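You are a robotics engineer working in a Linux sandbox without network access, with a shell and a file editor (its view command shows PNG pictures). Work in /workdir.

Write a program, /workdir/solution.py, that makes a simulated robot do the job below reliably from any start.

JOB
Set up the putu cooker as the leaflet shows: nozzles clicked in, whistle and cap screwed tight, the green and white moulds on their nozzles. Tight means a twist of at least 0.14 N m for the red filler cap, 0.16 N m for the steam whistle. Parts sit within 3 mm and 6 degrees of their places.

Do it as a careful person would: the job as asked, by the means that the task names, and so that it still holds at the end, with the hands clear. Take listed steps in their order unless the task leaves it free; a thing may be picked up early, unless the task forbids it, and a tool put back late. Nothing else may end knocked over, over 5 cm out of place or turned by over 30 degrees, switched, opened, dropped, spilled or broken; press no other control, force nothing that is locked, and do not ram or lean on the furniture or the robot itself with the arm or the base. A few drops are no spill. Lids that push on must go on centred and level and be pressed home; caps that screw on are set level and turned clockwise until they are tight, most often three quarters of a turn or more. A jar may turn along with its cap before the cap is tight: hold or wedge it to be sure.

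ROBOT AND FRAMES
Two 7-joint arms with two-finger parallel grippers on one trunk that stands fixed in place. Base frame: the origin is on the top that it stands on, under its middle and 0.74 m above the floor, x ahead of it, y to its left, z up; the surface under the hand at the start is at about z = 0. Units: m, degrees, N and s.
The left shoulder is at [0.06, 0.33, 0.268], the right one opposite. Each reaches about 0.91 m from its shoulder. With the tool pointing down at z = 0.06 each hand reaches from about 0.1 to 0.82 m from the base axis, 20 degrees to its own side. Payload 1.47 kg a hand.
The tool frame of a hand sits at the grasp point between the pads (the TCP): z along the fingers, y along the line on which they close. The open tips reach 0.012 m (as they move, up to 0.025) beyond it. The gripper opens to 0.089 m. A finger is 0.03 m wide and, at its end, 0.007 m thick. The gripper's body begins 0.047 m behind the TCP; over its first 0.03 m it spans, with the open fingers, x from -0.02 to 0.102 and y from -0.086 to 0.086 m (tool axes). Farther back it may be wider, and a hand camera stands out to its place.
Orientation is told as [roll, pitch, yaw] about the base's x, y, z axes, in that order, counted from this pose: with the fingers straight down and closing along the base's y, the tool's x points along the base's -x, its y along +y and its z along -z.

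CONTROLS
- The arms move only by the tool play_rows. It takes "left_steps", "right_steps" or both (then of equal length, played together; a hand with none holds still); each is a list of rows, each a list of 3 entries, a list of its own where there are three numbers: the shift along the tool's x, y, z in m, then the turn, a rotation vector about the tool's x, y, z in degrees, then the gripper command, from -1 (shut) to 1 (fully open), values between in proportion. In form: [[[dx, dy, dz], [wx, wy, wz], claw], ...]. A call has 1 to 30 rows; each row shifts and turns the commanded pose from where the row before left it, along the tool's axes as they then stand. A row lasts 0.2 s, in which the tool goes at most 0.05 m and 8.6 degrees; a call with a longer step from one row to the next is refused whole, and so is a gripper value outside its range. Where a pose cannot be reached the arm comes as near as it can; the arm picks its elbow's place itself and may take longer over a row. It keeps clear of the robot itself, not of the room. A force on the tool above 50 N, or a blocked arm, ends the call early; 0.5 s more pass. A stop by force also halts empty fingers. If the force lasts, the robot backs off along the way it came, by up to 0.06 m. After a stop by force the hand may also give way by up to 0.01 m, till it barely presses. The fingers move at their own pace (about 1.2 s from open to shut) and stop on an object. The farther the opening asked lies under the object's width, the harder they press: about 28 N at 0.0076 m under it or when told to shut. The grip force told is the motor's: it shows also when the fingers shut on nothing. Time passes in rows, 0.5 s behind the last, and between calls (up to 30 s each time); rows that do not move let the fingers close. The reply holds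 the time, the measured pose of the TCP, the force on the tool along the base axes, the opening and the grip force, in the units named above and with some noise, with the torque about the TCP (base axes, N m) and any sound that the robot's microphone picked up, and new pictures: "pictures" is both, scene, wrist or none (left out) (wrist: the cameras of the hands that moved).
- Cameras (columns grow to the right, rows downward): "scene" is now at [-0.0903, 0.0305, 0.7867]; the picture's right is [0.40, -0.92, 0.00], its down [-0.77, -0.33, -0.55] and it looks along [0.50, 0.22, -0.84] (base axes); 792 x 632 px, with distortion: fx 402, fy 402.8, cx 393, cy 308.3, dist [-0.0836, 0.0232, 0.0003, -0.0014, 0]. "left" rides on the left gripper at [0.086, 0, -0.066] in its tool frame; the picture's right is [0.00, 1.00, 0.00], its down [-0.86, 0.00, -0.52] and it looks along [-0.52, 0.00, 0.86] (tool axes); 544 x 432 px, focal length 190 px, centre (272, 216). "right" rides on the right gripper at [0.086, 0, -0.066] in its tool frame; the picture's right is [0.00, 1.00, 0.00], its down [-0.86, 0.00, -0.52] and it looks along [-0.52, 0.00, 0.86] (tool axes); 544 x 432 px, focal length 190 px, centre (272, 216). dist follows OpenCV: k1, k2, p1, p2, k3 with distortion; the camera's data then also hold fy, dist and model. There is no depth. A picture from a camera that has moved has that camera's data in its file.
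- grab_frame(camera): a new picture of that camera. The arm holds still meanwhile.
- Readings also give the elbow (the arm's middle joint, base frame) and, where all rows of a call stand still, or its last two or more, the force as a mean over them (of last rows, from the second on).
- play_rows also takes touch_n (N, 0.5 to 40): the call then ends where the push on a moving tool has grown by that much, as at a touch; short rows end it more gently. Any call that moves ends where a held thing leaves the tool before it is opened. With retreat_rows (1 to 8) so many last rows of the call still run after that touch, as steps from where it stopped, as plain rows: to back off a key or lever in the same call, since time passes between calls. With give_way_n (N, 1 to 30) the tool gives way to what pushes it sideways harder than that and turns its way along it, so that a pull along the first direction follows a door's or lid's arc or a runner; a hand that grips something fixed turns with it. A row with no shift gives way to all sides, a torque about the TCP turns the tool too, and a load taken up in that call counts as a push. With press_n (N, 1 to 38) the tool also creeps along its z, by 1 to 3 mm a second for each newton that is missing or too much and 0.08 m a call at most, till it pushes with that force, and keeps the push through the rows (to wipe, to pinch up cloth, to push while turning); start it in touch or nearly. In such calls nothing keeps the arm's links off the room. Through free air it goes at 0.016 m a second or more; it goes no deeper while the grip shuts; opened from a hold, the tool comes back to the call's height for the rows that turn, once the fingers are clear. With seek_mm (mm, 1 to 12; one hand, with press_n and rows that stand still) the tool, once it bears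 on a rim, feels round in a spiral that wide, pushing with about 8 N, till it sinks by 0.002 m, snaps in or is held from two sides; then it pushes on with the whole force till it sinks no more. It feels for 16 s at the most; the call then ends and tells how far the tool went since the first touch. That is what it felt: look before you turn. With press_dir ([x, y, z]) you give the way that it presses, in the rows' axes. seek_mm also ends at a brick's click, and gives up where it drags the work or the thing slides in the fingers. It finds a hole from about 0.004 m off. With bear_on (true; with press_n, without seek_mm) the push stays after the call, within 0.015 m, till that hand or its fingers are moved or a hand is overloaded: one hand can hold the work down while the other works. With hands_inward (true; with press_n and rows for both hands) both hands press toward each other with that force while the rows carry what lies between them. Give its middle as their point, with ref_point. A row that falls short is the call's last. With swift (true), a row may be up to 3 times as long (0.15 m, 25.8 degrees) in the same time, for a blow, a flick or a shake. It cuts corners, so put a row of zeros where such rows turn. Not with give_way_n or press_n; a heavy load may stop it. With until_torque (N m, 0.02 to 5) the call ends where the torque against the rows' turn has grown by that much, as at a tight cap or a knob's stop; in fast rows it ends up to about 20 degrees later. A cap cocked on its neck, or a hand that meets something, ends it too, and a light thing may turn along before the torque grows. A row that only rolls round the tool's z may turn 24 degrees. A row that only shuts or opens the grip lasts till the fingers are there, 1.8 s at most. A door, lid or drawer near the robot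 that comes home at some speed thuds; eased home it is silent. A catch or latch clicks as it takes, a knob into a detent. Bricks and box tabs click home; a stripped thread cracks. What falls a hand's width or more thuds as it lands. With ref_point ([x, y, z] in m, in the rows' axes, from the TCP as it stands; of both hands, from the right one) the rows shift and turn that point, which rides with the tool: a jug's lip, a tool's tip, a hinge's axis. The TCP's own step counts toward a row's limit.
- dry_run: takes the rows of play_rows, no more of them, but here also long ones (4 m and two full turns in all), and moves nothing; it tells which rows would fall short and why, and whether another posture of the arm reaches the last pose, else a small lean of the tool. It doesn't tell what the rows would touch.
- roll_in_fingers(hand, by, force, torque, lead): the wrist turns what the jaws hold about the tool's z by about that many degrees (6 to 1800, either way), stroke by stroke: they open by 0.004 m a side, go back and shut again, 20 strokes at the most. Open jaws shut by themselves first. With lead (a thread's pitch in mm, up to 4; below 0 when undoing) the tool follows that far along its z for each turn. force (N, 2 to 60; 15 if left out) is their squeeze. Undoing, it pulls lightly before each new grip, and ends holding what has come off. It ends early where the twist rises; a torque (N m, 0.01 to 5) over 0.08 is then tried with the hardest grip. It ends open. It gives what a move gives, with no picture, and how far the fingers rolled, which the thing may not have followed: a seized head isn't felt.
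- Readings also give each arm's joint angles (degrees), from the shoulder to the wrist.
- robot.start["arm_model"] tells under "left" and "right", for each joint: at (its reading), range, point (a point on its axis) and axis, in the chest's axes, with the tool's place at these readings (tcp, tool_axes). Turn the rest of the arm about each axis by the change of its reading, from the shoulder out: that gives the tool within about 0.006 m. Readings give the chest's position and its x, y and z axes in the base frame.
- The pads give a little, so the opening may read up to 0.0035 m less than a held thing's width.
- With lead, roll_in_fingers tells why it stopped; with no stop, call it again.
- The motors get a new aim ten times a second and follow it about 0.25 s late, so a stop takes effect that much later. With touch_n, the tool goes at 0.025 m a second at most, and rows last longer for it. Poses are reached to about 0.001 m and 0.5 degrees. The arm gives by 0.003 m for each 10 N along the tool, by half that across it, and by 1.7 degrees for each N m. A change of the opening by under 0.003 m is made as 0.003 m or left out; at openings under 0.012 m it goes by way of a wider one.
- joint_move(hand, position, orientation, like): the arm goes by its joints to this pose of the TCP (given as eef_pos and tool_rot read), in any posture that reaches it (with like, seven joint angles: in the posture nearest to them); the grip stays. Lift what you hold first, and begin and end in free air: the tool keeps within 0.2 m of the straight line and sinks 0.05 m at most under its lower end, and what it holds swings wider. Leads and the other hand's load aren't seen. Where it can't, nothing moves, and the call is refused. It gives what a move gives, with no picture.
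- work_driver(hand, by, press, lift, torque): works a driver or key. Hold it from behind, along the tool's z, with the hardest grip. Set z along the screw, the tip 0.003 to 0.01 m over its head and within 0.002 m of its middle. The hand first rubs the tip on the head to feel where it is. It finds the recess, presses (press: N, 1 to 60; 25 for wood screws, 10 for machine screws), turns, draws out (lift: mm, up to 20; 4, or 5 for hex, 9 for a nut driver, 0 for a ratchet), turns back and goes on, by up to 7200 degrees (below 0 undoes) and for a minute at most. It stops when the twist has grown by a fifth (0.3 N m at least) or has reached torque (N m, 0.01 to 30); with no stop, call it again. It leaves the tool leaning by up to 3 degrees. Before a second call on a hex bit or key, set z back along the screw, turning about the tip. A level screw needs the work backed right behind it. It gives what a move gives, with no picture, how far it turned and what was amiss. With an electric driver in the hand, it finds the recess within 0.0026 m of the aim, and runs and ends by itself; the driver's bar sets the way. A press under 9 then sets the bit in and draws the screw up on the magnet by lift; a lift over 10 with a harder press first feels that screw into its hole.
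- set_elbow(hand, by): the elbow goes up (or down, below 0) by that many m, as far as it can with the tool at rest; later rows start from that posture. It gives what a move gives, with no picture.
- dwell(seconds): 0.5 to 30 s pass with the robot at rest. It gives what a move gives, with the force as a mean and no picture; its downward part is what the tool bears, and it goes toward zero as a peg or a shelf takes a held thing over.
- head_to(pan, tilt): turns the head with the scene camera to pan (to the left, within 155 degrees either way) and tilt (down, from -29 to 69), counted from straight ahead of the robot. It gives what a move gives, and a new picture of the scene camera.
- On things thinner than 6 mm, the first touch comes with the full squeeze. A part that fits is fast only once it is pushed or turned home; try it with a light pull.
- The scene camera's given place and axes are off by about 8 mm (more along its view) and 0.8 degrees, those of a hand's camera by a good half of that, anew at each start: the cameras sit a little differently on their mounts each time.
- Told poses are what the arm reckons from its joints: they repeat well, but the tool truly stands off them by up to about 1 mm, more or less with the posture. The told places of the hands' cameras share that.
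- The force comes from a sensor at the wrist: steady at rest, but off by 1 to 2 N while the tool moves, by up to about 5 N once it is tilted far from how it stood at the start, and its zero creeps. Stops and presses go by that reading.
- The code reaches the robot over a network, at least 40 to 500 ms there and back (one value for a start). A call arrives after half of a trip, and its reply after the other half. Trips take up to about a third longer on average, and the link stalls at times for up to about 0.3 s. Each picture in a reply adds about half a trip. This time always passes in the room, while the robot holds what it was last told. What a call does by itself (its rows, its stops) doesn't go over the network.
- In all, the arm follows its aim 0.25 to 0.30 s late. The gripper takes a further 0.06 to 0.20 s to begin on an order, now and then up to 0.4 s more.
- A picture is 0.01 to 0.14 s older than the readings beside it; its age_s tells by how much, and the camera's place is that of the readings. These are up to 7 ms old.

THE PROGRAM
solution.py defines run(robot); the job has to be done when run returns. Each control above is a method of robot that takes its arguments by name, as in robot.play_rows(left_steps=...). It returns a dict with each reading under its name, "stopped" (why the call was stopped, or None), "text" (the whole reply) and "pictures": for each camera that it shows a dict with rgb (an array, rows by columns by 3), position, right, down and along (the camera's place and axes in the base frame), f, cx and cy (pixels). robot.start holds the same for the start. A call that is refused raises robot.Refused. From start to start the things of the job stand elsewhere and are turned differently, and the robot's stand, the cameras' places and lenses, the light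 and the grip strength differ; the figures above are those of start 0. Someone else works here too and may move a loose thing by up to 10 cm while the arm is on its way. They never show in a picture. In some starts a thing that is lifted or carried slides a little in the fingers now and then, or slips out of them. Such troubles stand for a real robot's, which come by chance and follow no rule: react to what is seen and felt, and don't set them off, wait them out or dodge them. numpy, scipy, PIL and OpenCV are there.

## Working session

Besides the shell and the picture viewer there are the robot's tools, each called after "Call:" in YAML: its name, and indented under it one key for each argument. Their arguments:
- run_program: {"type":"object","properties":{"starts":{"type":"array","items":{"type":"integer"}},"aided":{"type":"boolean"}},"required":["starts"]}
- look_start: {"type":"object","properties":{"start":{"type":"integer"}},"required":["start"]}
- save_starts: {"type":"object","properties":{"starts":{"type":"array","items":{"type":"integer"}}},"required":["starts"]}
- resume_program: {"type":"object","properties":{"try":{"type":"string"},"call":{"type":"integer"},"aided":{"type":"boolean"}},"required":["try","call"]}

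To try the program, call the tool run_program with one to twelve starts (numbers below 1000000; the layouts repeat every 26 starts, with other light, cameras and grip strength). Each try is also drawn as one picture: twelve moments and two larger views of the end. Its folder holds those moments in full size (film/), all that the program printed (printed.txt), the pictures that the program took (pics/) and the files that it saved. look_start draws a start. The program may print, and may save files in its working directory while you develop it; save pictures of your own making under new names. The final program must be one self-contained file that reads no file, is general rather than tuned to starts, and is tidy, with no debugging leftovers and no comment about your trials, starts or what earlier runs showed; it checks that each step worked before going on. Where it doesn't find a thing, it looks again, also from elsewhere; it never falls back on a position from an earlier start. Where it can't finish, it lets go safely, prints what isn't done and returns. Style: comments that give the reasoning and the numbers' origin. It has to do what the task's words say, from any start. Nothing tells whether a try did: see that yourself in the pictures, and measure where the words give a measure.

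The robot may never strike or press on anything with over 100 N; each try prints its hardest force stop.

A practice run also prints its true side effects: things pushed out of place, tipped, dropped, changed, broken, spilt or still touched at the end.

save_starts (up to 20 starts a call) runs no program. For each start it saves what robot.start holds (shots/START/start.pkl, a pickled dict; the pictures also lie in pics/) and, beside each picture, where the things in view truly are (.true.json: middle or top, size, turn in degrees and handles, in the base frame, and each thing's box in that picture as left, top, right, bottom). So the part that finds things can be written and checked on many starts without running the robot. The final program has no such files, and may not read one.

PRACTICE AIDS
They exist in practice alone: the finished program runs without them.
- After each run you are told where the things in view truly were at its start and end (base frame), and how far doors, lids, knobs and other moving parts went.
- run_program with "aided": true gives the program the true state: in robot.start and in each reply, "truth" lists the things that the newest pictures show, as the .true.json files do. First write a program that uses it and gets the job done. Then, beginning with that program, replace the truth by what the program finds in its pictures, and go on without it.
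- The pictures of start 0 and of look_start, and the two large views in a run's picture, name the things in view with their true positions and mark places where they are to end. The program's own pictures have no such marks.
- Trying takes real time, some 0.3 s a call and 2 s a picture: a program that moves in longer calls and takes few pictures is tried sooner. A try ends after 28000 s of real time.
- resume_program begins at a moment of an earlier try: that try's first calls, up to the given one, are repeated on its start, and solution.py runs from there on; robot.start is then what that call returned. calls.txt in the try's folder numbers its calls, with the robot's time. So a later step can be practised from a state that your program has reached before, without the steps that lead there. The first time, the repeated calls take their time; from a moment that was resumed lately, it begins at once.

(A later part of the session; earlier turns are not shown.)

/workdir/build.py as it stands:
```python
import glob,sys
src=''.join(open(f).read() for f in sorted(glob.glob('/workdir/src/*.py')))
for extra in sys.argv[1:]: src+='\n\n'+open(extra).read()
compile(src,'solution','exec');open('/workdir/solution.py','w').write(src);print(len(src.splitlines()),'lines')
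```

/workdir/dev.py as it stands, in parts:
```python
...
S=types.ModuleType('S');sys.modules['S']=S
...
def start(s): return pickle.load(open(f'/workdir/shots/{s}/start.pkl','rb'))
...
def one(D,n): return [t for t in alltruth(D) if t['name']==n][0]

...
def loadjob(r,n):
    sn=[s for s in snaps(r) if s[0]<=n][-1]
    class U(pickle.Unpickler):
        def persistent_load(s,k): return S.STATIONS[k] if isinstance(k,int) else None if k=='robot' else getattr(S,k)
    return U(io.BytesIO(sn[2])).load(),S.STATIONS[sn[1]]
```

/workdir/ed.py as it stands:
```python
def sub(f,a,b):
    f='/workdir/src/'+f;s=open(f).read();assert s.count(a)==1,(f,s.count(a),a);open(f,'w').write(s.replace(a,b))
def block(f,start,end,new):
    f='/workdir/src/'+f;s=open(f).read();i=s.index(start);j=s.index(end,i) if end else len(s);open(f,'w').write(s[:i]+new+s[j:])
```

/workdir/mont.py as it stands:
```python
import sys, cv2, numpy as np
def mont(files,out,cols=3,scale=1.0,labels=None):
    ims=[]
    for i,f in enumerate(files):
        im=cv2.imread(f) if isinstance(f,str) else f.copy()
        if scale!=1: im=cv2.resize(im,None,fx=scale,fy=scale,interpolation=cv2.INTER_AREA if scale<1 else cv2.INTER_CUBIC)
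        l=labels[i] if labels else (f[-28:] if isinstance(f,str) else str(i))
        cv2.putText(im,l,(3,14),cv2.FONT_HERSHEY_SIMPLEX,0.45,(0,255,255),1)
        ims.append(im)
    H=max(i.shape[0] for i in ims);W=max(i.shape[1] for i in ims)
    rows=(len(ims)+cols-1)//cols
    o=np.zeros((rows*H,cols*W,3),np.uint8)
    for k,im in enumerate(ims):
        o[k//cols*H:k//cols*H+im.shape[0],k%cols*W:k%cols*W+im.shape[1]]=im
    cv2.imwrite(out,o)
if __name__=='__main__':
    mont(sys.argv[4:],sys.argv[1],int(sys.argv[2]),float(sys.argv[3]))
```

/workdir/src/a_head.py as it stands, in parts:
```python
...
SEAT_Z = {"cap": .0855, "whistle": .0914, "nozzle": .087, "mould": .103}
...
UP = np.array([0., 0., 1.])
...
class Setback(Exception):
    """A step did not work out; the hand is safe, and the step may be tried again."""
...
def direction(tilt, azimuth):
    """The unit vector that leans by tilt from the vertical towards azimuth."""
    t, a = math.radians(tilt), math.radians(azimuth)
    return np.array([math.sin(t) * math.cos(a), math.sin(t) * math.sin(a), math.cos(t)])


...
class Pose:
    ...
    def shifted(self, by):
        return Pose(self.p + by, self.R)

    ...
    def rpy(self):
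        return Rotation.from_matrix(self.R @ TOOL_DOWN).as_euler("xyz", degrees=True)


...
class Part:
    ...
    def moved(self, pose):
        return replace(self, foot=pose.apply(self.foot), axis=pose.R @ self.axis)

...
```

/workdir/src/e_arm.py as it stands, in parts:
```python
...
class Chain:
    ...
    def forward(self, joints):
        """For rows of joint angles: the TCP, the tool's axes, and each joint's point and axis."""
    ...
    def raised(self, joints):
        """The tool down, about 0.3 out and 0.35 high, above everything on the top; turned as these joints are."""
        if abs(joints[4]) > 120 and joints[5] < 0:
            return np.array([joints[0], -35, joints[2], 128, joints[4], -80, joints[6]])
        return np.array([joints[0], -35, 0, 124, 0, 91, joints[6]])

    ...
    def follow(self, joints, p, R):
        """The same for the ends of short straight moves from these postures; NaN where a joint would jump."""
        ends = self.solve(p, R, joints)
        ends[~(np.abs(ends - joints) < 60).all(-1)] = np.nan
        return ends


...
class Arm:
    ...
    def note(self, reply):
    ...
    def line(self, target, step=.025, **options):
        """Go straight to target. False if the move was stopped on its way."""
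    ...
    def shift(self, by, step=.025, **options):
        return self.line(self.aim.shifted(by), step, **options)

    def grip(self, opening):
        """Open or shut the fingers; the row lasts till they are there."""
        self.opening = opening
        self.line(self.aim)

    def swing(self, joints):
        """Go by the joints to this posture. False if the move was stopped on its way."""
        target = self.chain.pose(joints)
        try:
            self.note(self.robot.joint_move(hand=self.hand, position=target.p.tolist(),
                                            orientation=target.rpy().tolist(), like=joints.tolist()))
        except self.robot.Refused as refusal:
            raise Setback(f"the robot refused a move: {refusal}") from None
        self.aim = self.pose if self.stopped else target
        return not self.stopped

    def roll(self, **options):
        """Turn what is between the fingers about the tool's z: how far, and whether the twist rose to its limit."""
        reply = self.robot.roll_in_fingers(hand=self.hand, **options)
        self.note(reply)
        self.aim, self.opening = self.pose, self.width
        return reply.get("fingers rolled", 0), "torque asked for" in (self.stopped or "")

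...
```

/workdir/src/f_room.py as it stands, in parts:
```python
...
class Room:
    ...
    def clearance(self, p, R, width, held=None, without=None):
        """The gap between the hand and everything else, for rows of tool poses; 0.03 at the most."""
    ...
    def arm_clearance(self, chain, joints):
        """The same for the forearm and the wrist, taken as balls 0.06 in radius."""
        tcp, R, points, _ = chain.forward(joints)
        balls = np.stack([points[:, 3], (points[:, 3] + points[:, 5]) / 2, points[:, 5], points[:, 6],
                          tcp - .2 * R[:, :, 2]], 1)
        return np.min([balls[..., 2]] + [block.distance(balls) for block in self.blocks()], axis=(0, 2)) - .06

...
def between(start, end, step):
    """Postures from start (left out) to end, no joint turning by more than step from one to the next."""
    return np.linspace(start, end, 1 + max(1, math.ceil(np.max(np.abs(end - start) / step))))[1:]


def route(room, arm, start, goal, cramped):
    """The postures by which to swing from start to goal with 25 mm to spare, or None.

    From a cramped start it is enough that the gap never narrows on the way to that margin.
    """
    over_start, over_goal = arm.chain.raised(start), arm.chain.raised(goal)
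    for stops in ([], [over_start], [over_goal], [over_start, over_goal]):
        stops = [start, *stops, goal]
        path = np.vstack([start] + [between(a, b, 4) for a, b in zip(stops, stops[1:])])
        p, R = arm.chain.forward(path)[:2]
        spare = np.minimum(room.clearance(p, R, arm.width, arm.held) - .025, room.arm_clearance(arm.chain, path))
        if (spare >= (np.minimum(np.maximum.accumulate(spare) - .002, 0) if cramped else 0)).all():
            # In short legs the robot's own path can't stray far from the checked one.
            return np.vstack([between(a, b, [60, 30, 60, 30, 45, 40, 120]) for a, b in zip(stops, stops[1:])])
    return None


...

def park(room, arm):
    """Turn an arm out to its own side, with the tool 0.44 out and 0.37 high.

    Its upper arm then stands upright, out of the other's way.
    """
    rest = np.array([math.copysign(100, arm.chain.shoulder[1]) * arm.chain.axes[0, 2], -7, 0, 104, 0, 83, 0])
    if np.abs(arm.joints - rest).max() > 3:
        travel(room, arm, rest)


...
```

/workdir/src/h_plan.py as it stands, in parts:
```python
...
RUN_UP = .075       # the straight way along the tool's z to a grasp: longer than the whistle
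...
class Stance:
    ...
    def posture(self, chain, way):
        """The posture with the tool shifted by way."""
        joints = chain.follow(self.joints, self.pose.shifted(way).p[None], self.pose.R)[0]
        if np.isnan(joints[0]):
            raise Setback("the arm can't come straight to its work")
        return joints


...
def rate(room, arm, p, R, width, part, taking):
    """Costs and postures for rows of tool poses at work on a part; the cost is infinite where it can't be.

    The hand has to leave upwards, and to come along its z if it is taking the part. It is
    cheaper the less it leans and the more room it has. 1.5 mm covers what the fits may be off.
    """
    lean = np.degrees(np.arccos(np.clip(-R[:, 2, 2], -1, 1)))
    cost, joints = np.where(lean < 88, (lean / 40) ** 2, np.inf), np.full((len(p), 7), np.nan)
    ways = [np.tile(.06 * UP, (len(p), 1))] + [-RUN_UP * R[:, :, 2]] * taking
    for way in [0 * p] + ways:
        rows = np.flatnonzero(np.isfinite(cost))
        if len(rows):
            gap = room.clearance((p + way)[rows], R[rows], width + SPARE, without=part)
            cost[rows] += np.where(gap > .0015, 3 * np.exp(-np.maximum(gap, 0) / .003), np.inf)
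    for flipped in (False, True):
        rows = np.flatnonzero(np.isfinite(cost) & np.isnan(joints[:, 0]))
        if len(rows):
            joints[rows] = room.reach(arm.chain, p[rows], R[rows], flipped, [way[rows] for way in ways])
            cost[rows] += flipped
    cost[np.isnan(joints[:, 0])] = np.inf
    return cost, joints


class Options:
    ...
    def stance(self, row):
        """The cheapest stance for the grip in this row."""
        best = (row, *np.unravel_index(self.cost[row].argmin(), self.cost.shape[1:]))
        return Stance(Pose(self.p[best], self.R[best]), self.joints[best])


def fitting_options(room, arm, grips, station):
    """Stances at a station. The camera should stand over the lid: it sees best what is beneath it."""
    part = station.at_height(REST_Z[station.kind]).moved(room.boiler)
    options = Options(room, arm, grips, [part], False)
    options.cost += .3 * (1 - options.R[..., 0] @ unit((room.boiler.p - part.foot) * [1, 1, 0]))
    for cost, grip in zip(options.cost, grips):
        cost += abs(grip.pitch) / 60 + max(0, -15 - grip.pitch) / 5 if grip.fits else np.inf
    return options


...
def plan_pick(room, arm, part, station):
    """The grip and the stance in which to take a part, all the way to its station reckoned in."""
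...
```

```bash
cd /workdir && sed -n 283,305p src/i_job.py; cat t16.py; ls runs; grep -n "REFUSED" runs/02*/log.txt | cut -c1-260 | awk '!s[$0]++' | head -40
```

```text
        raise Setback("it doesn't go onto its station")

    def inspect(self, station):
        """The height of the part on a station. If it is not there, or stands askew, it counts as loose again."""
        room = self.room
        believed = next(part for part in room.fitted if part.same(station))
        self.use(station.moved(room.boiler).foot)
        views = self.look(believed.moved(room.boiler).centre, .17, 2, 30)
        if not self.track(views):
            raise Setback("the boiler didn't show where it was")
        part = believed.moved(room.boiler)
        hidden = [room.hidden(view, part.centre, part.kind, part) for view in views]
        fit = fit_part(part, views, hidden, slack=(.002, .002, .02, 0, 0, 0))
        self.inspect_score = support(fit, views, hidden)[0]
        dough = dough_at(fit, views, hidden) if part.kind == "mould" else ""
        room.fitted.remove(believed)
        stands = self.inspect_score > .4 and math.dist(fit.foot[:2], part.foot[:2]) < .004 and dough in (part.dough, "")
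        if not (stands or station in self.fast):
            self.last_seen = part.centre
            room.loose.append(replace(part, dough=dough))
            raise Setback("it doesn't stand on its station")
        room.fitted.append(station.at_height(fit.foot[2]) if stands else believed)
        if not stands:
from dev import *
def show(room,arm,j):
    ch=arm.chain;p=ch.pose(j);print('  joints',j.round(),'p',p.p,'gap',room.clearance(p.p[None],p.R[None],arm.width,arm.held),'arm',room.arm_clearance(ch,j[None]))
    for l in (.04,.08,.13,.2):
        j=ch.follow(j[None],p.shifted(l*S.UP).p[None],p.R)[0]
        if np.isnan(j[0]): print('   lift',l,'nan');break
        print('   lift',l,j.round(),room.clearance(p.shifted(l*S.UP).p[None],p.R[None],arm.width,arm.held),room.arm_clearance(ch,j[None]))
def prof(room,arm,a,b):
    path=np.linspace(a,b,12);p,R=arm.chain.forward(path)[:2];print('   gap',(room.clearance(p,R,arm.width,arm.held)*1e3).round(),(room.arm_clearance(arm.chain,path)*1e3).round())
job,st=loadjob('022_start2',53);room,arm=job.room,job.arm;room.doubt=0
show(room,arm,arm.joints);f=S.fitting_options(room,arm,[job.grip],st);g=f.stance(0).posture(arm.chain,.036*S.UP);show(room,arm,g)
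prof(room,arm,arm.joints,arm.chain.raised(arm.joints));prof(room,arm,arm.chain.raised(g),g)
job,st=loadjob('022_start4',118);room,arm=job.room,job.arm;room.doubt=0
part=[p for p in room.loose if p.kind=='whistle'][0];grip,s=S.plan_pick(room,arm,part,st);print(grip.pitch,grip.width);arm.width=grip.width+.012
g=s.posture(arm.chain,-S.RUN_UP*s.pose.R[:,2]);show(room,arm,g);prof(room,arm,arm.chain.raised(g),g)
003_start0
004_start0
005_start0
006_start0
007_start0
008_start0
009_start1
009_start8
010_start1
010_start8
011_start10
011_start14
011_start2
011_start3
011_start5
011_start7
011_start8
012_start1
012_start8
013_start8
014_start1
015_start1
016_start1
017_start1
018_start8
019_start8
020_start8
021_start8
022_start0
022_start12
022_start2
022_start4
023_start2
024_start2
025_start2
runs/022_start12/log.txt:60:[420 p77 912s]    REFUSED joint_move it found no way there; nothing moved [ -9. -35.  15. 126. -62.  23.  75.] from [-38. -35.  23. 125. -96. -13.  94.]
runs/022_start12/log.txt:62:[421 p77 912s]    REFUSED joint_move it found no way there; nothing moved [-10. -35.  16. 125. -64.  22.  63.] from [-38. -35.  23. 125. -96. -13.  94.]
runs/022_start12/log.txt:64:[422 p77 912s]    REFUSED joint_move it found no way there; nothing moved [-10. -35.  16. 125. -64.  22.  78.] from [-38. -35.  23. 125. -96. -13.  94.]
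runs/022_start12/log.txt:66:[423 p77 912s]    REFUSED joint_move it found no way there; nothing moved [-10. -35.  16. 125. -64.  22.  58.] from [-38. -35.  23. 125. -96. -13.  94.]
runs/022_start12/log.txt:68:[424 p77 912s]    REFUSED joint_move it found no way there; nothing moved [-38. -35.  16. 125. -64.  22.  94.] from [-38. -35.  23. 125. -96. -13.  94.]
runs/022_start12/log.txt:70:[425 p77 912s]    REFUSED joint_move it found no way there; nothing moved [-10. -35.  16. 125. -64.  22.  73.] from [-38. -35.  23. 125. -96. -13.  94.]
runs/022_start12/log.txt:72:[426 p77 912s]    REFUSED joint_move it found no way there; nothing moved [-38. -35.  16. 125. -64.  22.  94.] from [-38. -35.  23. 125. -96. -13.  94.]
runs/022_start12/log.txt:74:[427 p77 912s]    REFUSED joint_move it found no way there; nothing moved [-10. -35.  16. 125. -64.  22.  73.] from [-38. -35.  23. 125. -96. -13.  94.]
runs/022_start12/log.txt:76:[428 p77 912s]    REFUSED joint_move it found no way there; nothing moved [-38. -35.  16. 125. -64.  22.  94.] from [-38. -35.  23. 125. -96. -13.  94.]
runs/022_start12/log.txt:78:[429 p77 912s]    REFUSED joint_move it found no way there; nothing moved [-10. -35.  16. 125. -64.  22.  38.] from [-38. -35.  23. 125. -96. -13.  94.]
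runs/022_start12/log.txt:80:[430 p77 912s]    REFUSED joint_move it found no way there; nothing moved [-38. -35.  16. 125. -64.  22.  94.] from [-38. -35.  23. 125. -96. -13.  94.]
runs/022_start12/log.txt:82:[431 p77 912s]    REFUSED joint_move it found no way there; nothing moved [-38. -35.  16. 125. -64.  22.  94.] from [-38. -35.  23. 125. -96. -13.  94.]
runs/022_start12/log.txt:84:[432 p77 912s]    REFUSED joint_move it found no way there; nothing moved [-10. -35.  16. 125. -64.  22.  68.] from [-38. -35.  23. 125. -96. -13.  94.]
runs/022_start12/log.txt:86:[433 p77 912s]    REFUSED joint_move it found no way there; nothing moved [-10. -35.  16. 125. -64.  22.  78.] from [-38. -35.  23. 125. -96. -13.  94.]
runs/022_start12/log.txt:88:[434 p77 912s]    REFUSED joint_move it found no way there; nothing moved [-10. -35.  16. 125. -64.  22.  68.] from [-38. -35.  23. 125. -96. -13.  94.]
runs/022_start12/log.txt:90:[435 p77 912s]    REFUSED joint_move it found no way there; nothing moved [-10. -35.  16. 125. -64.  22.  78.] from [-38. -35.  23. 125. -96. -13.  94.]
runs/022_start12/log.txt:92:[436 p77 912s]    REFUSED joint_move it found no way there; nothing moved [-10. -35.  16. 125. -64.  22.  58.] from [-38. -35.  23. 125. -96. -13.  94.]
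runs/022_start12/log.txt:94:[437 p77 912s]    REFUSED joint_move it found no way there; nothing moved [-10. -35.  16. 125. -64.  22.  73.] from [-38. -35.  23. 125. -96. -13.  94.]
runs/022_start12/log.txt:96:[438 p77 912s]    REFUSED joint_move it found no way there; nothing moved [-10. -35.  16. 125. -64.  22.  68.] from [-38. -35.  23. 125. -96. -13.  94.]
runs/022_start12/log.txt:98:[439 p77 912s]    REFUSED joint_move it found no way there; nothing moved [-38. -35.  16. 125. -64.  22.  94.] from [-38. -35.  23. 125. -96. -13.  94.]
runs/022_start12/log.txt:100:[440 p77 912s]    REFUSED joint_move it found no way there; nothing moved [-38. -35.  16. 125. -64.  22.  94.] from [-38. -35.  23. 125. -96. -13.  94.]
runs/022_start12/log.txt:102:[441 p77 912s]    REFUSED joint_move it found no way there; nothing moved [-38. -35.  16. 125. -64.  22.  94.] from [-38. -35.  23. 125. -96. -13.  94.]
runs/022_start12/log.txt:104:[442 p77 912s]    REFUSED joint_move it found no way there; nothing moved [-38. -35.  16. 125. -64.  22.  94.] from [-38. -35.  23. 125. -96. -13.  94.]
runs/022_start12/log.txt:106:[444 p77 918s]    REFUSED joint_move it found no way there; nothing moved [ -99.  -30.   44.  165. -149.  -42.  112.] from [ -70.  -34.   35.  146. -121.  -28.  102.]
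runs/022_start12/log.txt:108:[445 p77 918s]    REFUSED joint_move it found no way there; nothing moved [ -99.  -30.   44.  165. -149.  -42.  112.] from [ -70.  -34.   35.  146. -121.  -28.  102.]
runs/022_start12/log.txt:110:[446 p77 918s]    REFUSED joint_move it found no way there; nothing moved [ -99.  -30.   44.  165. -149.  -42.  112.] from [ -70.  -34.   35.  146. -121.  -28.  102.]
runs/022_start12/log.txt:112:[450 p77 923s]    REFUSED joint_move it found no way there; nothing moved [-30. -35.  21. 126. -72. -12.  31.] from [-48. -34.  26. 127. -98. -44.  67.]
runs/022_start12/log.txt:114:[451 p77 923s]    REFUSED joint_move it found no way there; nothing moved [-28. -34.  20. 126. -74. -11.  31.] from [-48. -34.  26. 127. -98. -44.  67.]
runs/022_start12/log.txt:116:[452 p77 923s]    REFUSED joint_move it found no way there; nothing moved [-48. -34.  20. 126. -74. -11.  67.] from [-48. -34.  26. 127. -98. -44.  67.]
runs/022_start12/log.txt:118:[453 p77 923s]    REFUSED joint_move it found no way there; nothing moved [-48. -34.  20. 126. -74. -11.  67.] from [-48. -34.  26. 127. -98. -44.  67.]
runs/022_start12/log.txt:120:[454 p77 923s]    REFUSED joint_move it found no way there; nothing moved [-48. -34.  20. 126. -74. -11.  67.] from [-48. -34.  26. 127. -98. -44.  67.]
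runs/022_start12/log.txt:122:[455 p77 923s]    REFUSED joint_move it found no way there; nothing moved [-48. -34.  20. 126. -74. -11.  67.] from [-48. -34.  26. 127. -98. -44.  67.]
runs/022_start12/log.txt:124:[456 p77 923s]    REFUSED joint_move it found no way there; nothing moved [-48. -34.  20. 126. -74. -11.  67.] from [-48. -34.  26. 127. -98. -44.  67.]
runs/022_start12/log.txt:126:[457 p77 923s]    REFUSED joint_move it found no way there; nothing moved [-48. -34.  20. 126. -74. -11.  67.] from [-48. -34.  26. 127. -98. -44.  67.]
runs/022_start12/log.txt:128:[458 p77 923s]    REFUSED joint_move it found no way there; nothing moved [-28. -34.  20. 126. -74. -11.  39.] from [-48. -34.  26. 127. -98. -44.  67.]
runs/022_start12/log.txt:130:[459 p77 923s]    REFUSED joint_move it found no way there; nothing moved [-48. -34.  20. 126. -74. -11.  67.] from [-48. -34.  26. 127. -98. -44.  67.]
runs/022_start12/log.txt:132:[460 p77 923s]    REFUSED joint_move it found no way there; nothing moved [-48. -34.  20. 126. -74. -11.  67.] from [-48. -34.  26. 127. -98. -44.  67.]
runs/022_start12/log.txt:134:[461 p77 923s]    REFUSED joint_move it found no way there; nothing moved [-48. -34.  20. 126. -74. -11.  67.] from [-48. -34.  26. 127. -98. -44.  67.]
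runs/022_start12/log.txt:136:[462 p77 923s]    REFUSED joint_move it found no way there; nothing moved [-48. -34.  20. 126. -74. -11.  67.] from [-48. -34.  26. 127. -98. -44.  67.]
runs/022_start12/log.txt:138:[463 p77 923s]    REFUSED joint_move it found no way there; nothing moved [-28. -34.  20. 126. -74. -11.  43.] from [-48. -34.  26. 127. -98. -44.  67.]
```

```bash
cd /workdir && cat t14.py; python3 -c "
from dev import *
d=start(0)
print(d['arm_model']['left'])
"
```

```text
from dev import *
KIND={'steam nozzle':'nozzle','steam whistle':'whistle','red filler cap':'cap'}
def pitch(g): return round(np.degrees(np.arctan2(g.held.axis[0],-g.held.axis[2])))
class FA:
    def __init__(s,st,h): s.chain=S.Chain(st,h);s.hand=h
def rest(kind,xy,tilt,az,z):
    p=S.Part(kind,np.zeros(3),S.UP).centred(np.r_[xy,0.],S.direction(tilt,az));return p.at_height(p.foot[2]+z-p.rings()[...,2].min())
def mkroom(s):
    st=start(s);T=truths(s);arms=[FA(st,h) for h in ('left','right')];room=S.Room([a.chain.shoulder for a in arms])
    g=lambda n:[S.flat_pose(*t['centre'][:2],t['yaw']) for t in T if t['name']==n]
    room.boiler=g('putu boiler')[0];room.board=(g('nozzle board') or [None])[0];room.back=.55 if s!=8 else .40
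    return room,arms,T
if __name__=='__main__':
  for k in S.HOLDS:
    t=time.time();G=S.grips_for(k);print(k,len(G),round(time.time()-t,1),sorted({(g.width,pitch(g)) for g in G}).__len__(),[ (w,min(pitch(g) for g in G if g.width==w),max(pitch(g) for g in G if g.width==w)) for w in {g.width for g in G}])
  rng=np.random.default_rng(1)
  for s in [int(a) for a in sys.argv[1:]] or range(16):
    room,arms,T=mkroom(s);out=[];t0=time.time()
    for t in T:
        k=KIND.get(t['name'])
        if k:
            p=S.Part(k,np.zeros(3),S.UP).centred(np.array(t['centre']),S.direction(t['tilt'],rng.uniform(0,360)));low=min(q[2]-room.ground(q) for q in p.rings().reshape(-1,3));room.loose.append(p.at_height(p.foot[2]-low))
    for stn in S.STATIONS[:6]:
        c=[p for p in room.loose if p.kind==stn.kind]
        if not c: continue
        p=c[0];a=arms[0]
        try:
            g,sta=S.plan_pick(room,a,p,stn);c,fi,re=S.plan_places(room,a,[g],p,stn);rel=c[0]<fi.least[0];pl=(re if rel else fi).stance(0)
            F=lambda q:'F' if abs(q.joints[4])>120 and q.joints[5]<0 else '';L=lambda q:round(S.angle_between(-q.pose.R[:,2],S.UP))
            if p.tilt>1 or pitch(g): out.append(f"{p.kind[:3]} t{p.tilt:.0f} r{np.linalg.norm((p.centre-a.chain.shoulder)[:2]):.2f} w{g.width*1e3:.0f} p{pitch(g)} l{L(sta)}{F(sta)}/{L(pl)}{F(pl)} c{c[0]:.1f}"+(' RELAY' if rel else ''))
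        except S.Setback as e: out.append(f'{p.kind} t{p.tilt:.0f} NONE')
        room.loose.remove(p);room.fitted.append(stn)
    print(s,round(time.time()-t0),' | '.join(out))
{'at': [-34.39, -20.98, 4.03, 126.42, 1.38, 74.5, 148.94], 'range': [[-175.0, 175.0], [-116.0, 118.0], [-175.0, 175.0], [-3.0, 181.0], [-175.0, 175.0], [-95.0, 178.0], [-175.0, 175.0]], 'point': [[0.06, 0.33, 0.0], [0.06, 0.33, 0.0], [-0.0266, 0.2707, 0.2736], [0.0158, 0.2953, 0.2924], [0.3175, 0.4744, 0.2756], [0.3175, 0.4744, 0.2756], [0.3826, 0.5137, 0.1787]], 'axis': [[0.0, 0.0, -1.0], [-0.5648, 0.8252, 0.0], [0.2955, 0.2022, -0.9337], [-0.5093, 0.8602, 0.0251], [-0.8259, -0.4967, 0.2669], [-0.515, 0.8572, 0.0019], [0.0006, -0.0019, 1.0]], 'slides': [False, False, False, False, False, False, False], 'tcp': [0.3825, 0.514, 0.0289], 'tool_axes': [[-1.0, 0.0012, 0.0006], [0.0012, 1.0, 0.0019], [-0.0006, 0.0019, -1.0]]}
```

```bash
cd /workdir && cat x3.py | head -40; cat x4.py | head -50; for r in 023 024 025; do echo == $r; cut -c1-200 runs/${r}_start2/printed.txt | head -50; done
```

```text
def run(robot):
    robot.start['pictures']['scene']=dict(position=[0,0,.8],along=[.3,.4,-.8]);job=Job(robot);arm=job.arm=job.arms[0];room=job.room;room.back=.405
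    def tr(tag):
        d=robot.grab_frame(camera='left');T=[t for t in d['truth'] if t['centre'][2]>.045 and ('nozzle' in t['name'] or 'boiler' in t['name'])]
        print(tag,[(t['name'][-6:],t['centre'],t['foot_top_z'],t['tilt']) for t in T],arm.heard,arm.pose.p.round(4),arm.force);return T
    T=tr('start');room.boiler=flat_pose(*BP);room.boiler=track_boiler(arm.view(),room.boiler,STATIONS[:2]) if 0 else room.boiler;st=STATIONS[2].moved(room.boiler)
    if FIRST:
        arm.opening=0;arm.shift(-.01*UP,.001,touch_n=FIRST);tr('pressed');arm.grip(.035);tr('open');arm.shift(.05*UP)
    else:
        travel(room,arm,Options(room,arm,[job.axial_grip('nozzle')],[st],True).stance(0).posture(arm.chain,.07*UP))
    w=.0228+.004;arm.grip(w);print(arm.width)
    x=unit(arm.pose.R[:,0]*[1,1,0]);R=np.column_stack([x,np.cross(-UP,x),-UP])
    def at(z): return Pose(np.append(st.foot[:2],z+.0153+tip_depth(w)),R)
    arm.line(at(.13));arm.line(at(.103),.005,touch_n=3)
    for f in (3,10,20,30,39):
        arm.line(at(.07),.001,touch_n=f);tr(f'{f} foot {arm.pose.p[2]-.0153-tip_depth(w):.4f}')
    arm.shift(.03*UP,.005);tr('end')
def run(robot):
    arm=Arm(robot,'left');ch=arm.chain;arm.opening=0
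    np.set_printoptions(precision=0,suppress=True,linewidth=200)
    S0=arm.joints.copy();print(S0,arm.width)
    def go(j,say=True):
        j=np.array(j,float);a=arm.joints;p,R=ch.forward(np.linspace(a,j,20))[:2];tl=np.degrees(np.arccos(-R[:,2,2]))
        try: arm.swing(j);ok=True
        except Setback as e: ok=False
        if say or not ok: print('ok ' if ok else 'REF',a[[2,4,5]],'->',j,'p',p[-1]*100,'tilt %.0f %.0f %.0f'%(tl[0],tl.max(),tl[-1]));
        return ok
    def back():
        return go(S0,False) or (go([2,-35,44,128,-160,-80,0],False) and go(S0,False))
    for j in ([2,-35,20,126,-80,23,-24],[2,-35,20,126,-72,23,-24],[2,-35,20,126,-64,10,-24],[2,-35,20,126,-95,50,-24],[2,-35,20,126,-40,-11,-24],[2,-35,20,126,-120,23,-24],[2,-35,20,126,-95,-11,70],[-50,-35,20,126,-95,-11,-24],[-50,-35,20,126,-64,23,-24]):
        if go(j) and not back(): break
    try:
        p=ch.pose(np.array([2,-35,0,124,0,91,-24.]));d=robot.joint_move(hand='left',position=p.p.tolist(),orientation=p.rpy().tolist());arm.note(d);print('no like',arm.joints);back()
    except robot.Refused as e: print('no like',e)
    arm.grip(.06);arm.settle();print('dropped')
    for j in ([2,-35,15,126,-64,23,-24],[2,-35,0,124,0,91,-24]):
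        if go(j) and not back(): break
== 023
 home True [ -1. -35.   0. 124.   0.  91.  -0.]
diag True [  -0.  -35.   44.  128. -160.  -80.   -0.]
  other [ -0. -35.  26. 126. -96. -12.  -0.] [ -0. -35.  26. 126. -99. -11.   3.]
diag back True [  0. -35.  -0. 124.   0.  91.  -0.]
 home True [  0. -35.  -0. 124.   0.  91.  -0.]
diag fine True [   1.  -35.   44.  128. -160.  -80.    0.]
diag fine back True [  0. -35.   0. 124.  -0.  91.   0.]
 home True [  0. -35.  -0. 124.  -0.  91.   0.]
cross at -30 True [  -0.  -35.   44.  128. -160.  -80.   -0.]
 back True [  0. -35.   0. 124.  -0.  91.   0.]
 home True [  0. -35.   0. 124.  -0.  91.   0.]
  other [   1.  -35.   -1.  124. -150.    0.   -0.] [   3.  -35.   -3.  125. -147.    1.   -5.]
  other [   0.  -35.    0.  124. -150.  -20.    0.] [  -2.  -35.   -0.  125. -144.  -20.   -7.]
cross at -150 True [   1.  -35.   44.  128. -160.  -80.    0.]
  other [   0.  -35.    0.  124. -150.  -20.    0.] [  -2.  -35.    0.  125. -145.  -20.   -5.]
  other [  -1.  -35.    0.  124. -148.   -0.   -2.] [   1.  -35.   -2.  125. -144.   -0.   -7.]
 back True [  0. -35.  -0. 124.  -0.  91.   0.]
 home True [  0. -35.  -0. 124.  -0.  91.   0.]
cross at -90 True [  -0.  -35.   44.  128. -160.  -80.    0.]
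 back True [ -0. -35.   0. 124.   0.  91.   0.]
 home True [ -0. -35.   0. 124.   0.  91.  -0.]
diag j3=0 True [  -1.  -35.    0.  128. -159.  -80.   -1.]
  other [ -1. -35.   0. 127. -96. -12.  -1.] [   2.  -35.   -2.  126. -100.  -11.    3.]
 back True [  0. -35.  -0. 124.   0.  91.  -0.]
 home True [  0. -35.  -0. 124.   0.  91.  -0.]
one True [  -0.  -35.   44.  128. -160.  -80.   -0.]
 back True [  0. -35.  -0. 124.  -0.  91.   0.]
 home True [  0. -35.  -0. 124.  -0.  91.   0.]
two True [   0.  -35.   44.  128. -160.  -80.   -0.]
 back True [  0. -35.  -0. 124.   0.  91.   0.]
 home True [  0. -35.  -0. 124.  -0.  91.   0.]
== 024
[  4. -34.  20. 126. -96. -11. -24.] 0.0232
REF [  4. -34.  20. 126. -96. -11. -24.] -> [  2. -35.  15. 126. -64.  23. -24.] z 0.54 0.59 min 0.54 rpy [-81.  -8.  97.] 
REF [  4. -34.  20. 126. -96. -11. -24.] -> [  2. -35.  22. 126. -64.  23. -24.] z 0.54 0.57 min 0.54 rpy [-82. -12.  91.] 
ok  [  4. -34.  20. 126. -96. -11. -24.] -> [  2. -35.  15. 126. -95. -11. -24.] z 0.54 0.57 min 0.54 rpy [-84. -37.  62.] 
ok  [  3. -35.  14. 126. -95. -10. -25.] -> [  4. -34.  20. 126. -96. -11. -24.] z 0.57 0.54 min 0.54 rpy [-81. -40.  54.] 
ok  [  5. -34.  20. 127. -95. -10. -25.] -> [  2. -35.  22. 126. -95.  23. -24.] z 0.54 0.59 min 0.54 rpy [-95. -41.  96.] 
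ok  [  2. -35.  22. 126. -95.  24. -24.] -> [  4. -34.  20. 126. -96. -11. -24.] z 0.59 0.54 min 0.54 rpy [-81. -40.  54.] 
ok  [  4. -34.  20. 127. -94. -11. -26.] -> [  2. -35.  22. 126. -64. -11. -24.] z 0.54 0.61 min 0.54 rpy [-90. -10.  60.] 
ok  [  1. -35.  22. 126. -65. -11. -22.] -> [  4. -34.  20. 126. -96. -11. -24.] z 0.61 0.54 min 0.54 rpy [-81. -40.  54.] [ 2. -0. -1.  2.  6.  1. -7.]
ok  [  6. -34.  19. 128. -90. -10. -30.] -> [  2. -35.  20. 126. -85.   0. -24.] z 0.54 0.58 min 0.54 rpy [-87. -30.  70.] 
ok  [  2. -35.  20. 126. -86.  -0. -23.] -> [  4. -34.  20. 126. -96. -11. -24.] z 0.58 0.54 min 0.54 rpy [-81. -40.  54.] 
REF [  6. -34.  19. 127. -95. -10. -25.] -> [  2. -35.   8. 125. -32.  57. -24.] z 0.54 0.48 min 0.48 rpy [-47.   9. 132.] 
REF [  6. -34.  19. 127. -95. -10. -25.] -> [  2. -35.   0. 124.   0.  91. -24.] z 0.54 0.37 min 0.37 rpy [ -0.  -0. 154.] 
REF [  6. -34.  19. 127. -95. -10. -25.] -> [  2. -35.  15. 126. -64.  23.   0.] z 0.54 0.59 min 0.54 rpy [-81.  15. 100.] 
REF [  6. -34.  19. 127. -95. -10. -25.] -> [  2. -35.  15. 126. -64.  23.  90.] z 0.54 0.59 min 0.54 rpy [  61.   72. -110.] 
REF [  6. -34.  19. 127. -95. -10. -25.] -> [   2.  -35.   15.  126.  -64.   23. -120.] z 0.54 0.59 min 0.54 rpy [ 59. -73. -52.] 
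== 025
[  4. -34.  20. 126. -96. -11. -24.] 0.0232
ok  [ 20. -96. -11.] -> [  2. -35.  20. 126. -80.  23. -24.] p [51. 14. 59.] tilt 83 89 88
REF [ 19. -96. -10.] -> [  2. -35.  20. 126. -72.  23. -24.] p [51. 14. 58.] tilt 83 87 85
REF [ 19. -96. -10.] -> [  2. -35.  20. 126. -64.  10. -24.] p [49.  9. 59.] tilt 83 87 85
ok  [ 19. -96. -10.] -> [  2. -35.  20. 126. -95.  50. -24.] p [51. 25. 63.] tilt 83 101 101
ok  [ 19. -96. -10.] -> [  2. -35.  20. 126. -40. -11. -24.] p [45.  3. 66.] tilt 83 94 94
ok  [ 20. -91. -10.] -> [   2.  -35.   20.  126. -120.   23.  -24.] p [51. 13. 60.] tilt 83 102 102
REF [ 19. -96. -10.] -> [  2. -35.  20. 126. -95. -11.  70.] p [43.  1. 55.] tilt 83 84 84
ok  [ 19. -96. -10.] -> [-50. -35.  20. 126. -95. -11. -24.] p [54. 43. 55.] tilt 83 84 84
ok  [ 19. -97. -10.] -> [-50. -35.  20. 126. -64.  23. -24.] p [49. 57. 58.] tilt 83 87 82
no like it found no way there; nothing moved
dropped
ok  [ 18. -94.  -9.] -> [  2. -35.  15. 126. -64.  23. -24.] p [52. 19. 59.] tilt 84 87 82
ok  [ 19. -94.  -9.] -> [  2. -35.   0. 124.   0.  91. -24.] p [35. 32. 37.] tilt 83 87 0
```

```bash
cd /workdir && cat > /tmp/e1.py <<'EOF'
from ed import *
block('f_room.py','def route(room','def park(','''def spare_room(room, arm, postures):
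    """What is left of the gap round the hand and the arm in these postures, beyond a margin of 25 mm."""
    p, R = arm.chain.forward(postures)[:2]
    return np.minimum(room.clearance(p, R, arm.width, arm.held) - .025, room.arm_clearance(arm.chain, postures))


def widens(spare):
    """For each point of a path, whether it has the margin or at least as much room as any point before it."""
    return spare >= np.minimum(np.maximum.accumulate(spare) - .002, 0)


def exits(room, arm, joints):
    """Straight ways from a posture into free air: (cost, shift, posture at the end), the cheapest first.

    They run up, back along the tool, or up at a slant. Staying in the posture counts as one of them.
    """
    pose = arm.chain.pose(joints)
    directions = np.array([UP, -pose.R[:, 2]] + [direction(50, azimuth) for azimuth in range(0, 360, 45)])
    lengths, path = np.arange(0, .201, .01), [np.tile(joints, (len(directions), 1))]
    for length in lengths[1:]:
        path.append(arm.chain.follow(path[-1], pose.p + length * directions, pose.R))
    found = []
    for way, postures in zip(directions, np.stack(path, 1)):
        spare = spare_room(room, arm, postures[np.isfinite(postures[:, 0])])
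        found += [(lengths[k] + .2 * (1 - way[2]), lengths[k] * way, postures[k]) for k in (4, 8, 13, 20)
                  if k < len(spare) and spare[k] >= 0 and widens(spare[:k]).all()]
    return [(0, 0 * UP, joints)] + sorted(found, key=lambda entry: entry[0])[:10]


def route(room, arm, start, goal, cramped):
    """The postures by which to swing from start to goal with the margin to spare, or None.

    Between cramped ends it is enough that the gap widens from either end till it has that margin.
    """
    over_start, over_goal = arm.chain.raised(start), arm.chain.raised(goal)
    for stops in ([], [over_start], [over_goal], [over_start, over_goal]):
        stops = [start, *stops, goal]
        spare = spare_room(room, arm, np.vstack([start] + [between(a, b, 4) for a, b in zip(stops, stops[1:])]))
        if (widens(spare) | widens(spare[::-1])[::-1] if cramped else spare >= 0).all():
            # In short legs the robot's own path can't stray far from the checked one.
            return np.vstack([between(a, b, [60, 30, 60, 30, 45, 40, 120]) for a, b in zip(stops, stops[1:])])
    return None


def plan_travel(room, arm, joints):
    """The way to a posture: a straight shift out, the postures to swing by, and whether a straight way in follows."""
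    legs = route(room, arm, arm.joints, joints, False)
    if legs is not None:
        return 0 * UP, legs, False
    ends = sorted(product(exits(room, arm, arm.joints), exits(room, arm, joints)), key=lambda two: two[0][0] + two[1][0])
    for cramped, ((_, out, start), (_, back, goal)) in product((False, True), ends):
        legs = route(room, arm, start, goal, cramped)
        if legs is not None:
            return out, legs, back.any()
    raise Setback("there is no free way for the arm")


def travel(room, arm, joints):
    """Bring the arm to a posture without touching anything."""
    (out, legs, way_in), target = plan_travel(room, arm, joints), arm.chain.pose(joints)
    arrived = (not out.any() or arm.shift(out)) and all(arm.swing(leg) for leg in legs)
    if not (arrived and (not way_in or arm.line(target))):
        raise Setback(f"the arm was stopped on its way: {arm.stopped}")
    if np.linalg.norm(arm.pose.p - target.p) > .004:
        arm.aim = arm.pose
        raise Setback("the arm fell short")


''')
block('e_arm.py','    def swing(self','    def roll(','''    def swing(self, joints):
        """Go by the joints to this posture. False if the move was stopped on its way.

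        With a part in the hand the robot may refuse a long swing, and yet take it in halves.
        """
        target = self.chain.pose(joints)
        try:
            self.note(self.robot.joint_move(hand=self.hand, position=target.p.tolist(),
                                            orientation=target.rpy().tolist(), like=joints.tolist()))
        except self.robot.Refused:
            if np.abs(joints - self.joints).max() < 10:
                return self.line(target)
            return self.swing((self.joints + joints) / 2) and self.swing(joints)
        self.aim = self.pose if self.stopped else target
        return not self.stopped

''')
sub('h_plan.py','cost[rows] += flipped\n','cost[rows] += 2.5 * flipped\n')
sub('h_plan.py','max(0, -15 - grip.pitch) / 5','max(0, -15 - grip.pitch) / 10')
EOF
python3 /tmp/e1.py && cat > t17.py <<'EOF'
from dev import *
def go(room,arm,g):
    t=time.time()
    try: out,legs,win=S.plan_travel(room,arm,g);print(out,win,round(time.time()-t,1));print(legs.round())
    except S.Setback as e: print(e,time.time()-t)
job,st=loadjob('022_start2',53);room,arm=job.room,job.arm;room.doubt=0
f=S.fitting_options(room,arm,[job.grip],st);g=f.stance(0).posture(arm.chain,.036*S.UP);go(room,arm,g)
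job,st=loadjob('022_start4',118);room,arm=job.room,job.arm;room.doubt=0
part=[p for p in room.loose if p.kind=='whistle'][0];grip,s=S.plan_pick(room,arm,part,st);print(grip.pitch,grip.width);arm.width=grip.width+.012
g=s.posture(arm.chain,-S.RUN_UP*s.pose.R[:,2]);go(room,arm,g)
EOF
python3 t17.py; python3 t14.py 2>&1 | tail -16 | cut -c1-330
```

```text
[-0.0433  0.0433  0.0514] True 2.7
[[-34. -21.   6. 155.  -9.  18.  -1.]
 [-34. -28.   3. 140.  -4.  54.  -1.]
 [-34. -35.   0. 124.   0.  91.  -1.]
 [  2. -11.   0. 112. -11. 100.  50.]
 [ 38.  13.   0.  99. -22. 109. 101.]
 [ 75.  37.   0.  87. -33. 119. 152.]]
130.0 0.0252
[0. 0. 0.] True 0.3
[[ -64.  -29.   -1.  167.    9.   71. -147.]
 [-103.  -17.    0.  159.   20.   81. -164.]]
0 7 whi t97 r0.24 w15 p60 l40/60 c3.4 | noz t0 r0.20 w23 p10 l10/10 c0.3
1 6 whi t83 r0.34 w15 p60 l27/60 c3.4 | noz t35 r0.26 w23 p-10 l25/10 c0.3 | noz t0 r0.43 w23 p-10 l10/10 c0.3 | noz t35 r0.29 w23 p10 l25/10 c0.3
2 8 cap t30 r0.44 w37 p10 l20/10 c0.3 | whi t99 r0.40 w25 p100 l1/5 c10.0 RELAY | noz t0 r0.18 w23 p-10 l10/10 c0.3 | noz t0 r0.16 w23 p20 l20/20 c0.6
3 6 whi t111 r0.43 w25 p80 l34/80 c5.7 | noz t35 r0.25 w23 p10 l25/10 c0.3
4 12 whi t83 r0.13 w15 p60 l27/60 c3.4 | noz t123 r0.32 w40 p-80 l43/30 c6.3 RELAY
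5 10 whi t104 r0.12 w25 p-130 l26/35 c11.1 RELAY
6 7 whi t97 r0.43 w15 p70 l27/70 c4.5
7 6 whi t97 r0.38 w15 p80 l17/80 c5.6 | noz t0 r0.19 w23 p10 l10/10 c0.3 | noz t0 r0.16 w23 p20 l20/20 c0.6
8 5 cap t0 r0.33 w37 p-10 l10/10 c0.3 | whi t96 r0.40 w15 p60 l36/60 c3.4 | noz t0 r0.60 w23 p-10 l10/10 c0.3 | noz t35 r0.47 w23 p-10 l25/10 c0.3
9 5 cap t0 r0.22 w37 p10 l10/10 c0.3 | whi t106 r0.17 w15 p70 l36/70 c4.5 | noz t0 r0.13 w23 p30 l30/30 c1.1
10 7 cap t0 r0.18 w37 p-10 l10/10 c0.3 | whi t97 r0.15 w15 p70 l27/70 c4.5
11 9 whi t97 r0.38 w25 p100 l3/5 c10.1 RELAY | noz t0 r0.17 w23 p-10 l10/10 c0.3
12 5 cap t32 r0.44 w37 p-40 l8/40 c4.5 | whi t96 r0.32 w15 p80 l16/80 c5.6 | noz t35 r0.24 w23 p20 l25/20 c0.6 | noz t0 r0.15 w23 p20 l20/20 c0.6
13 4 whi t97 r0.18 w15 p70 l27/70 c4.5 | noz t0 r0.44 w23 p-10 l10/10 c0.3 | noz t0 r0.12 w23 p-30 l30/30 c2.6
14 5 whi t98 r0.29 w15 p70 l28/70 c4.5 | noz t0 r0.16 w23 p20 l20/20 c0.6
15 5 whi t97 r0.37 w15 p80 l17/80 c5.6 | noz t0 r0.15 w23 p20 l20/20 c0.6 | noz t0 r0.43 w23 p-10 l10/10 c0.3
```

```bash
cd /workdir && cat > /tmp/e2.py <<'EOF'
from ed import *
block('e_arm.py','    def swing(self','    def roll(','''    def swing(self, joints, halvings=3):
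        """Go by the joints to this posture. False if the move was stopped on its way.

        With a part in the hand the robot may refuse a long swing, and yet take it in halves.
        An eighth of a swing is as good as straight.
        """
        target = self.chain.pose(joints)
        try:
            self.note(self.robot.joint_move(hand=self.hand, position=target.p.tolist(),
                                            orientation=target.rpy().tolist(), like=joints.tolist()))
        except self.robot.Refused:
            if not halvings:
                return self.line(target)
            return all(self.swing(leg, halvings - 1) for leg in ((self.joints + joints) / 2, joints))
        self.aim = self.pose if self.stopped else target
        return not self.stopped

''')
block('i_job.py','        for force in (20, 30, 39):','        room.fitted[-1] = station\n        self.fast.append(station)\n\n    def advance','''        for force in (20, 30, 39):
            arm.line(home.shifted(-.02 * UP), .001, touch_n=force)
            # Until it clicks it stands 3 mm higher or more; a click that was heard allows for more doubt.
            proud = grip.held.moved(arm.pose).foot[2] - SEAT_Z["nozzle"]
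            clicked = "snap" in arm.heard and proud < .003
            if clicked:
                break
        arm.shift(RUN_UP * UP, .015)
        if not (clicked or abs(proud) < .002):
            raise Setback("it didn't click home")
''')
EOF
python3 /tmp/e2.py && python3 build.py dbg.py
```

```text
2087 lines
```

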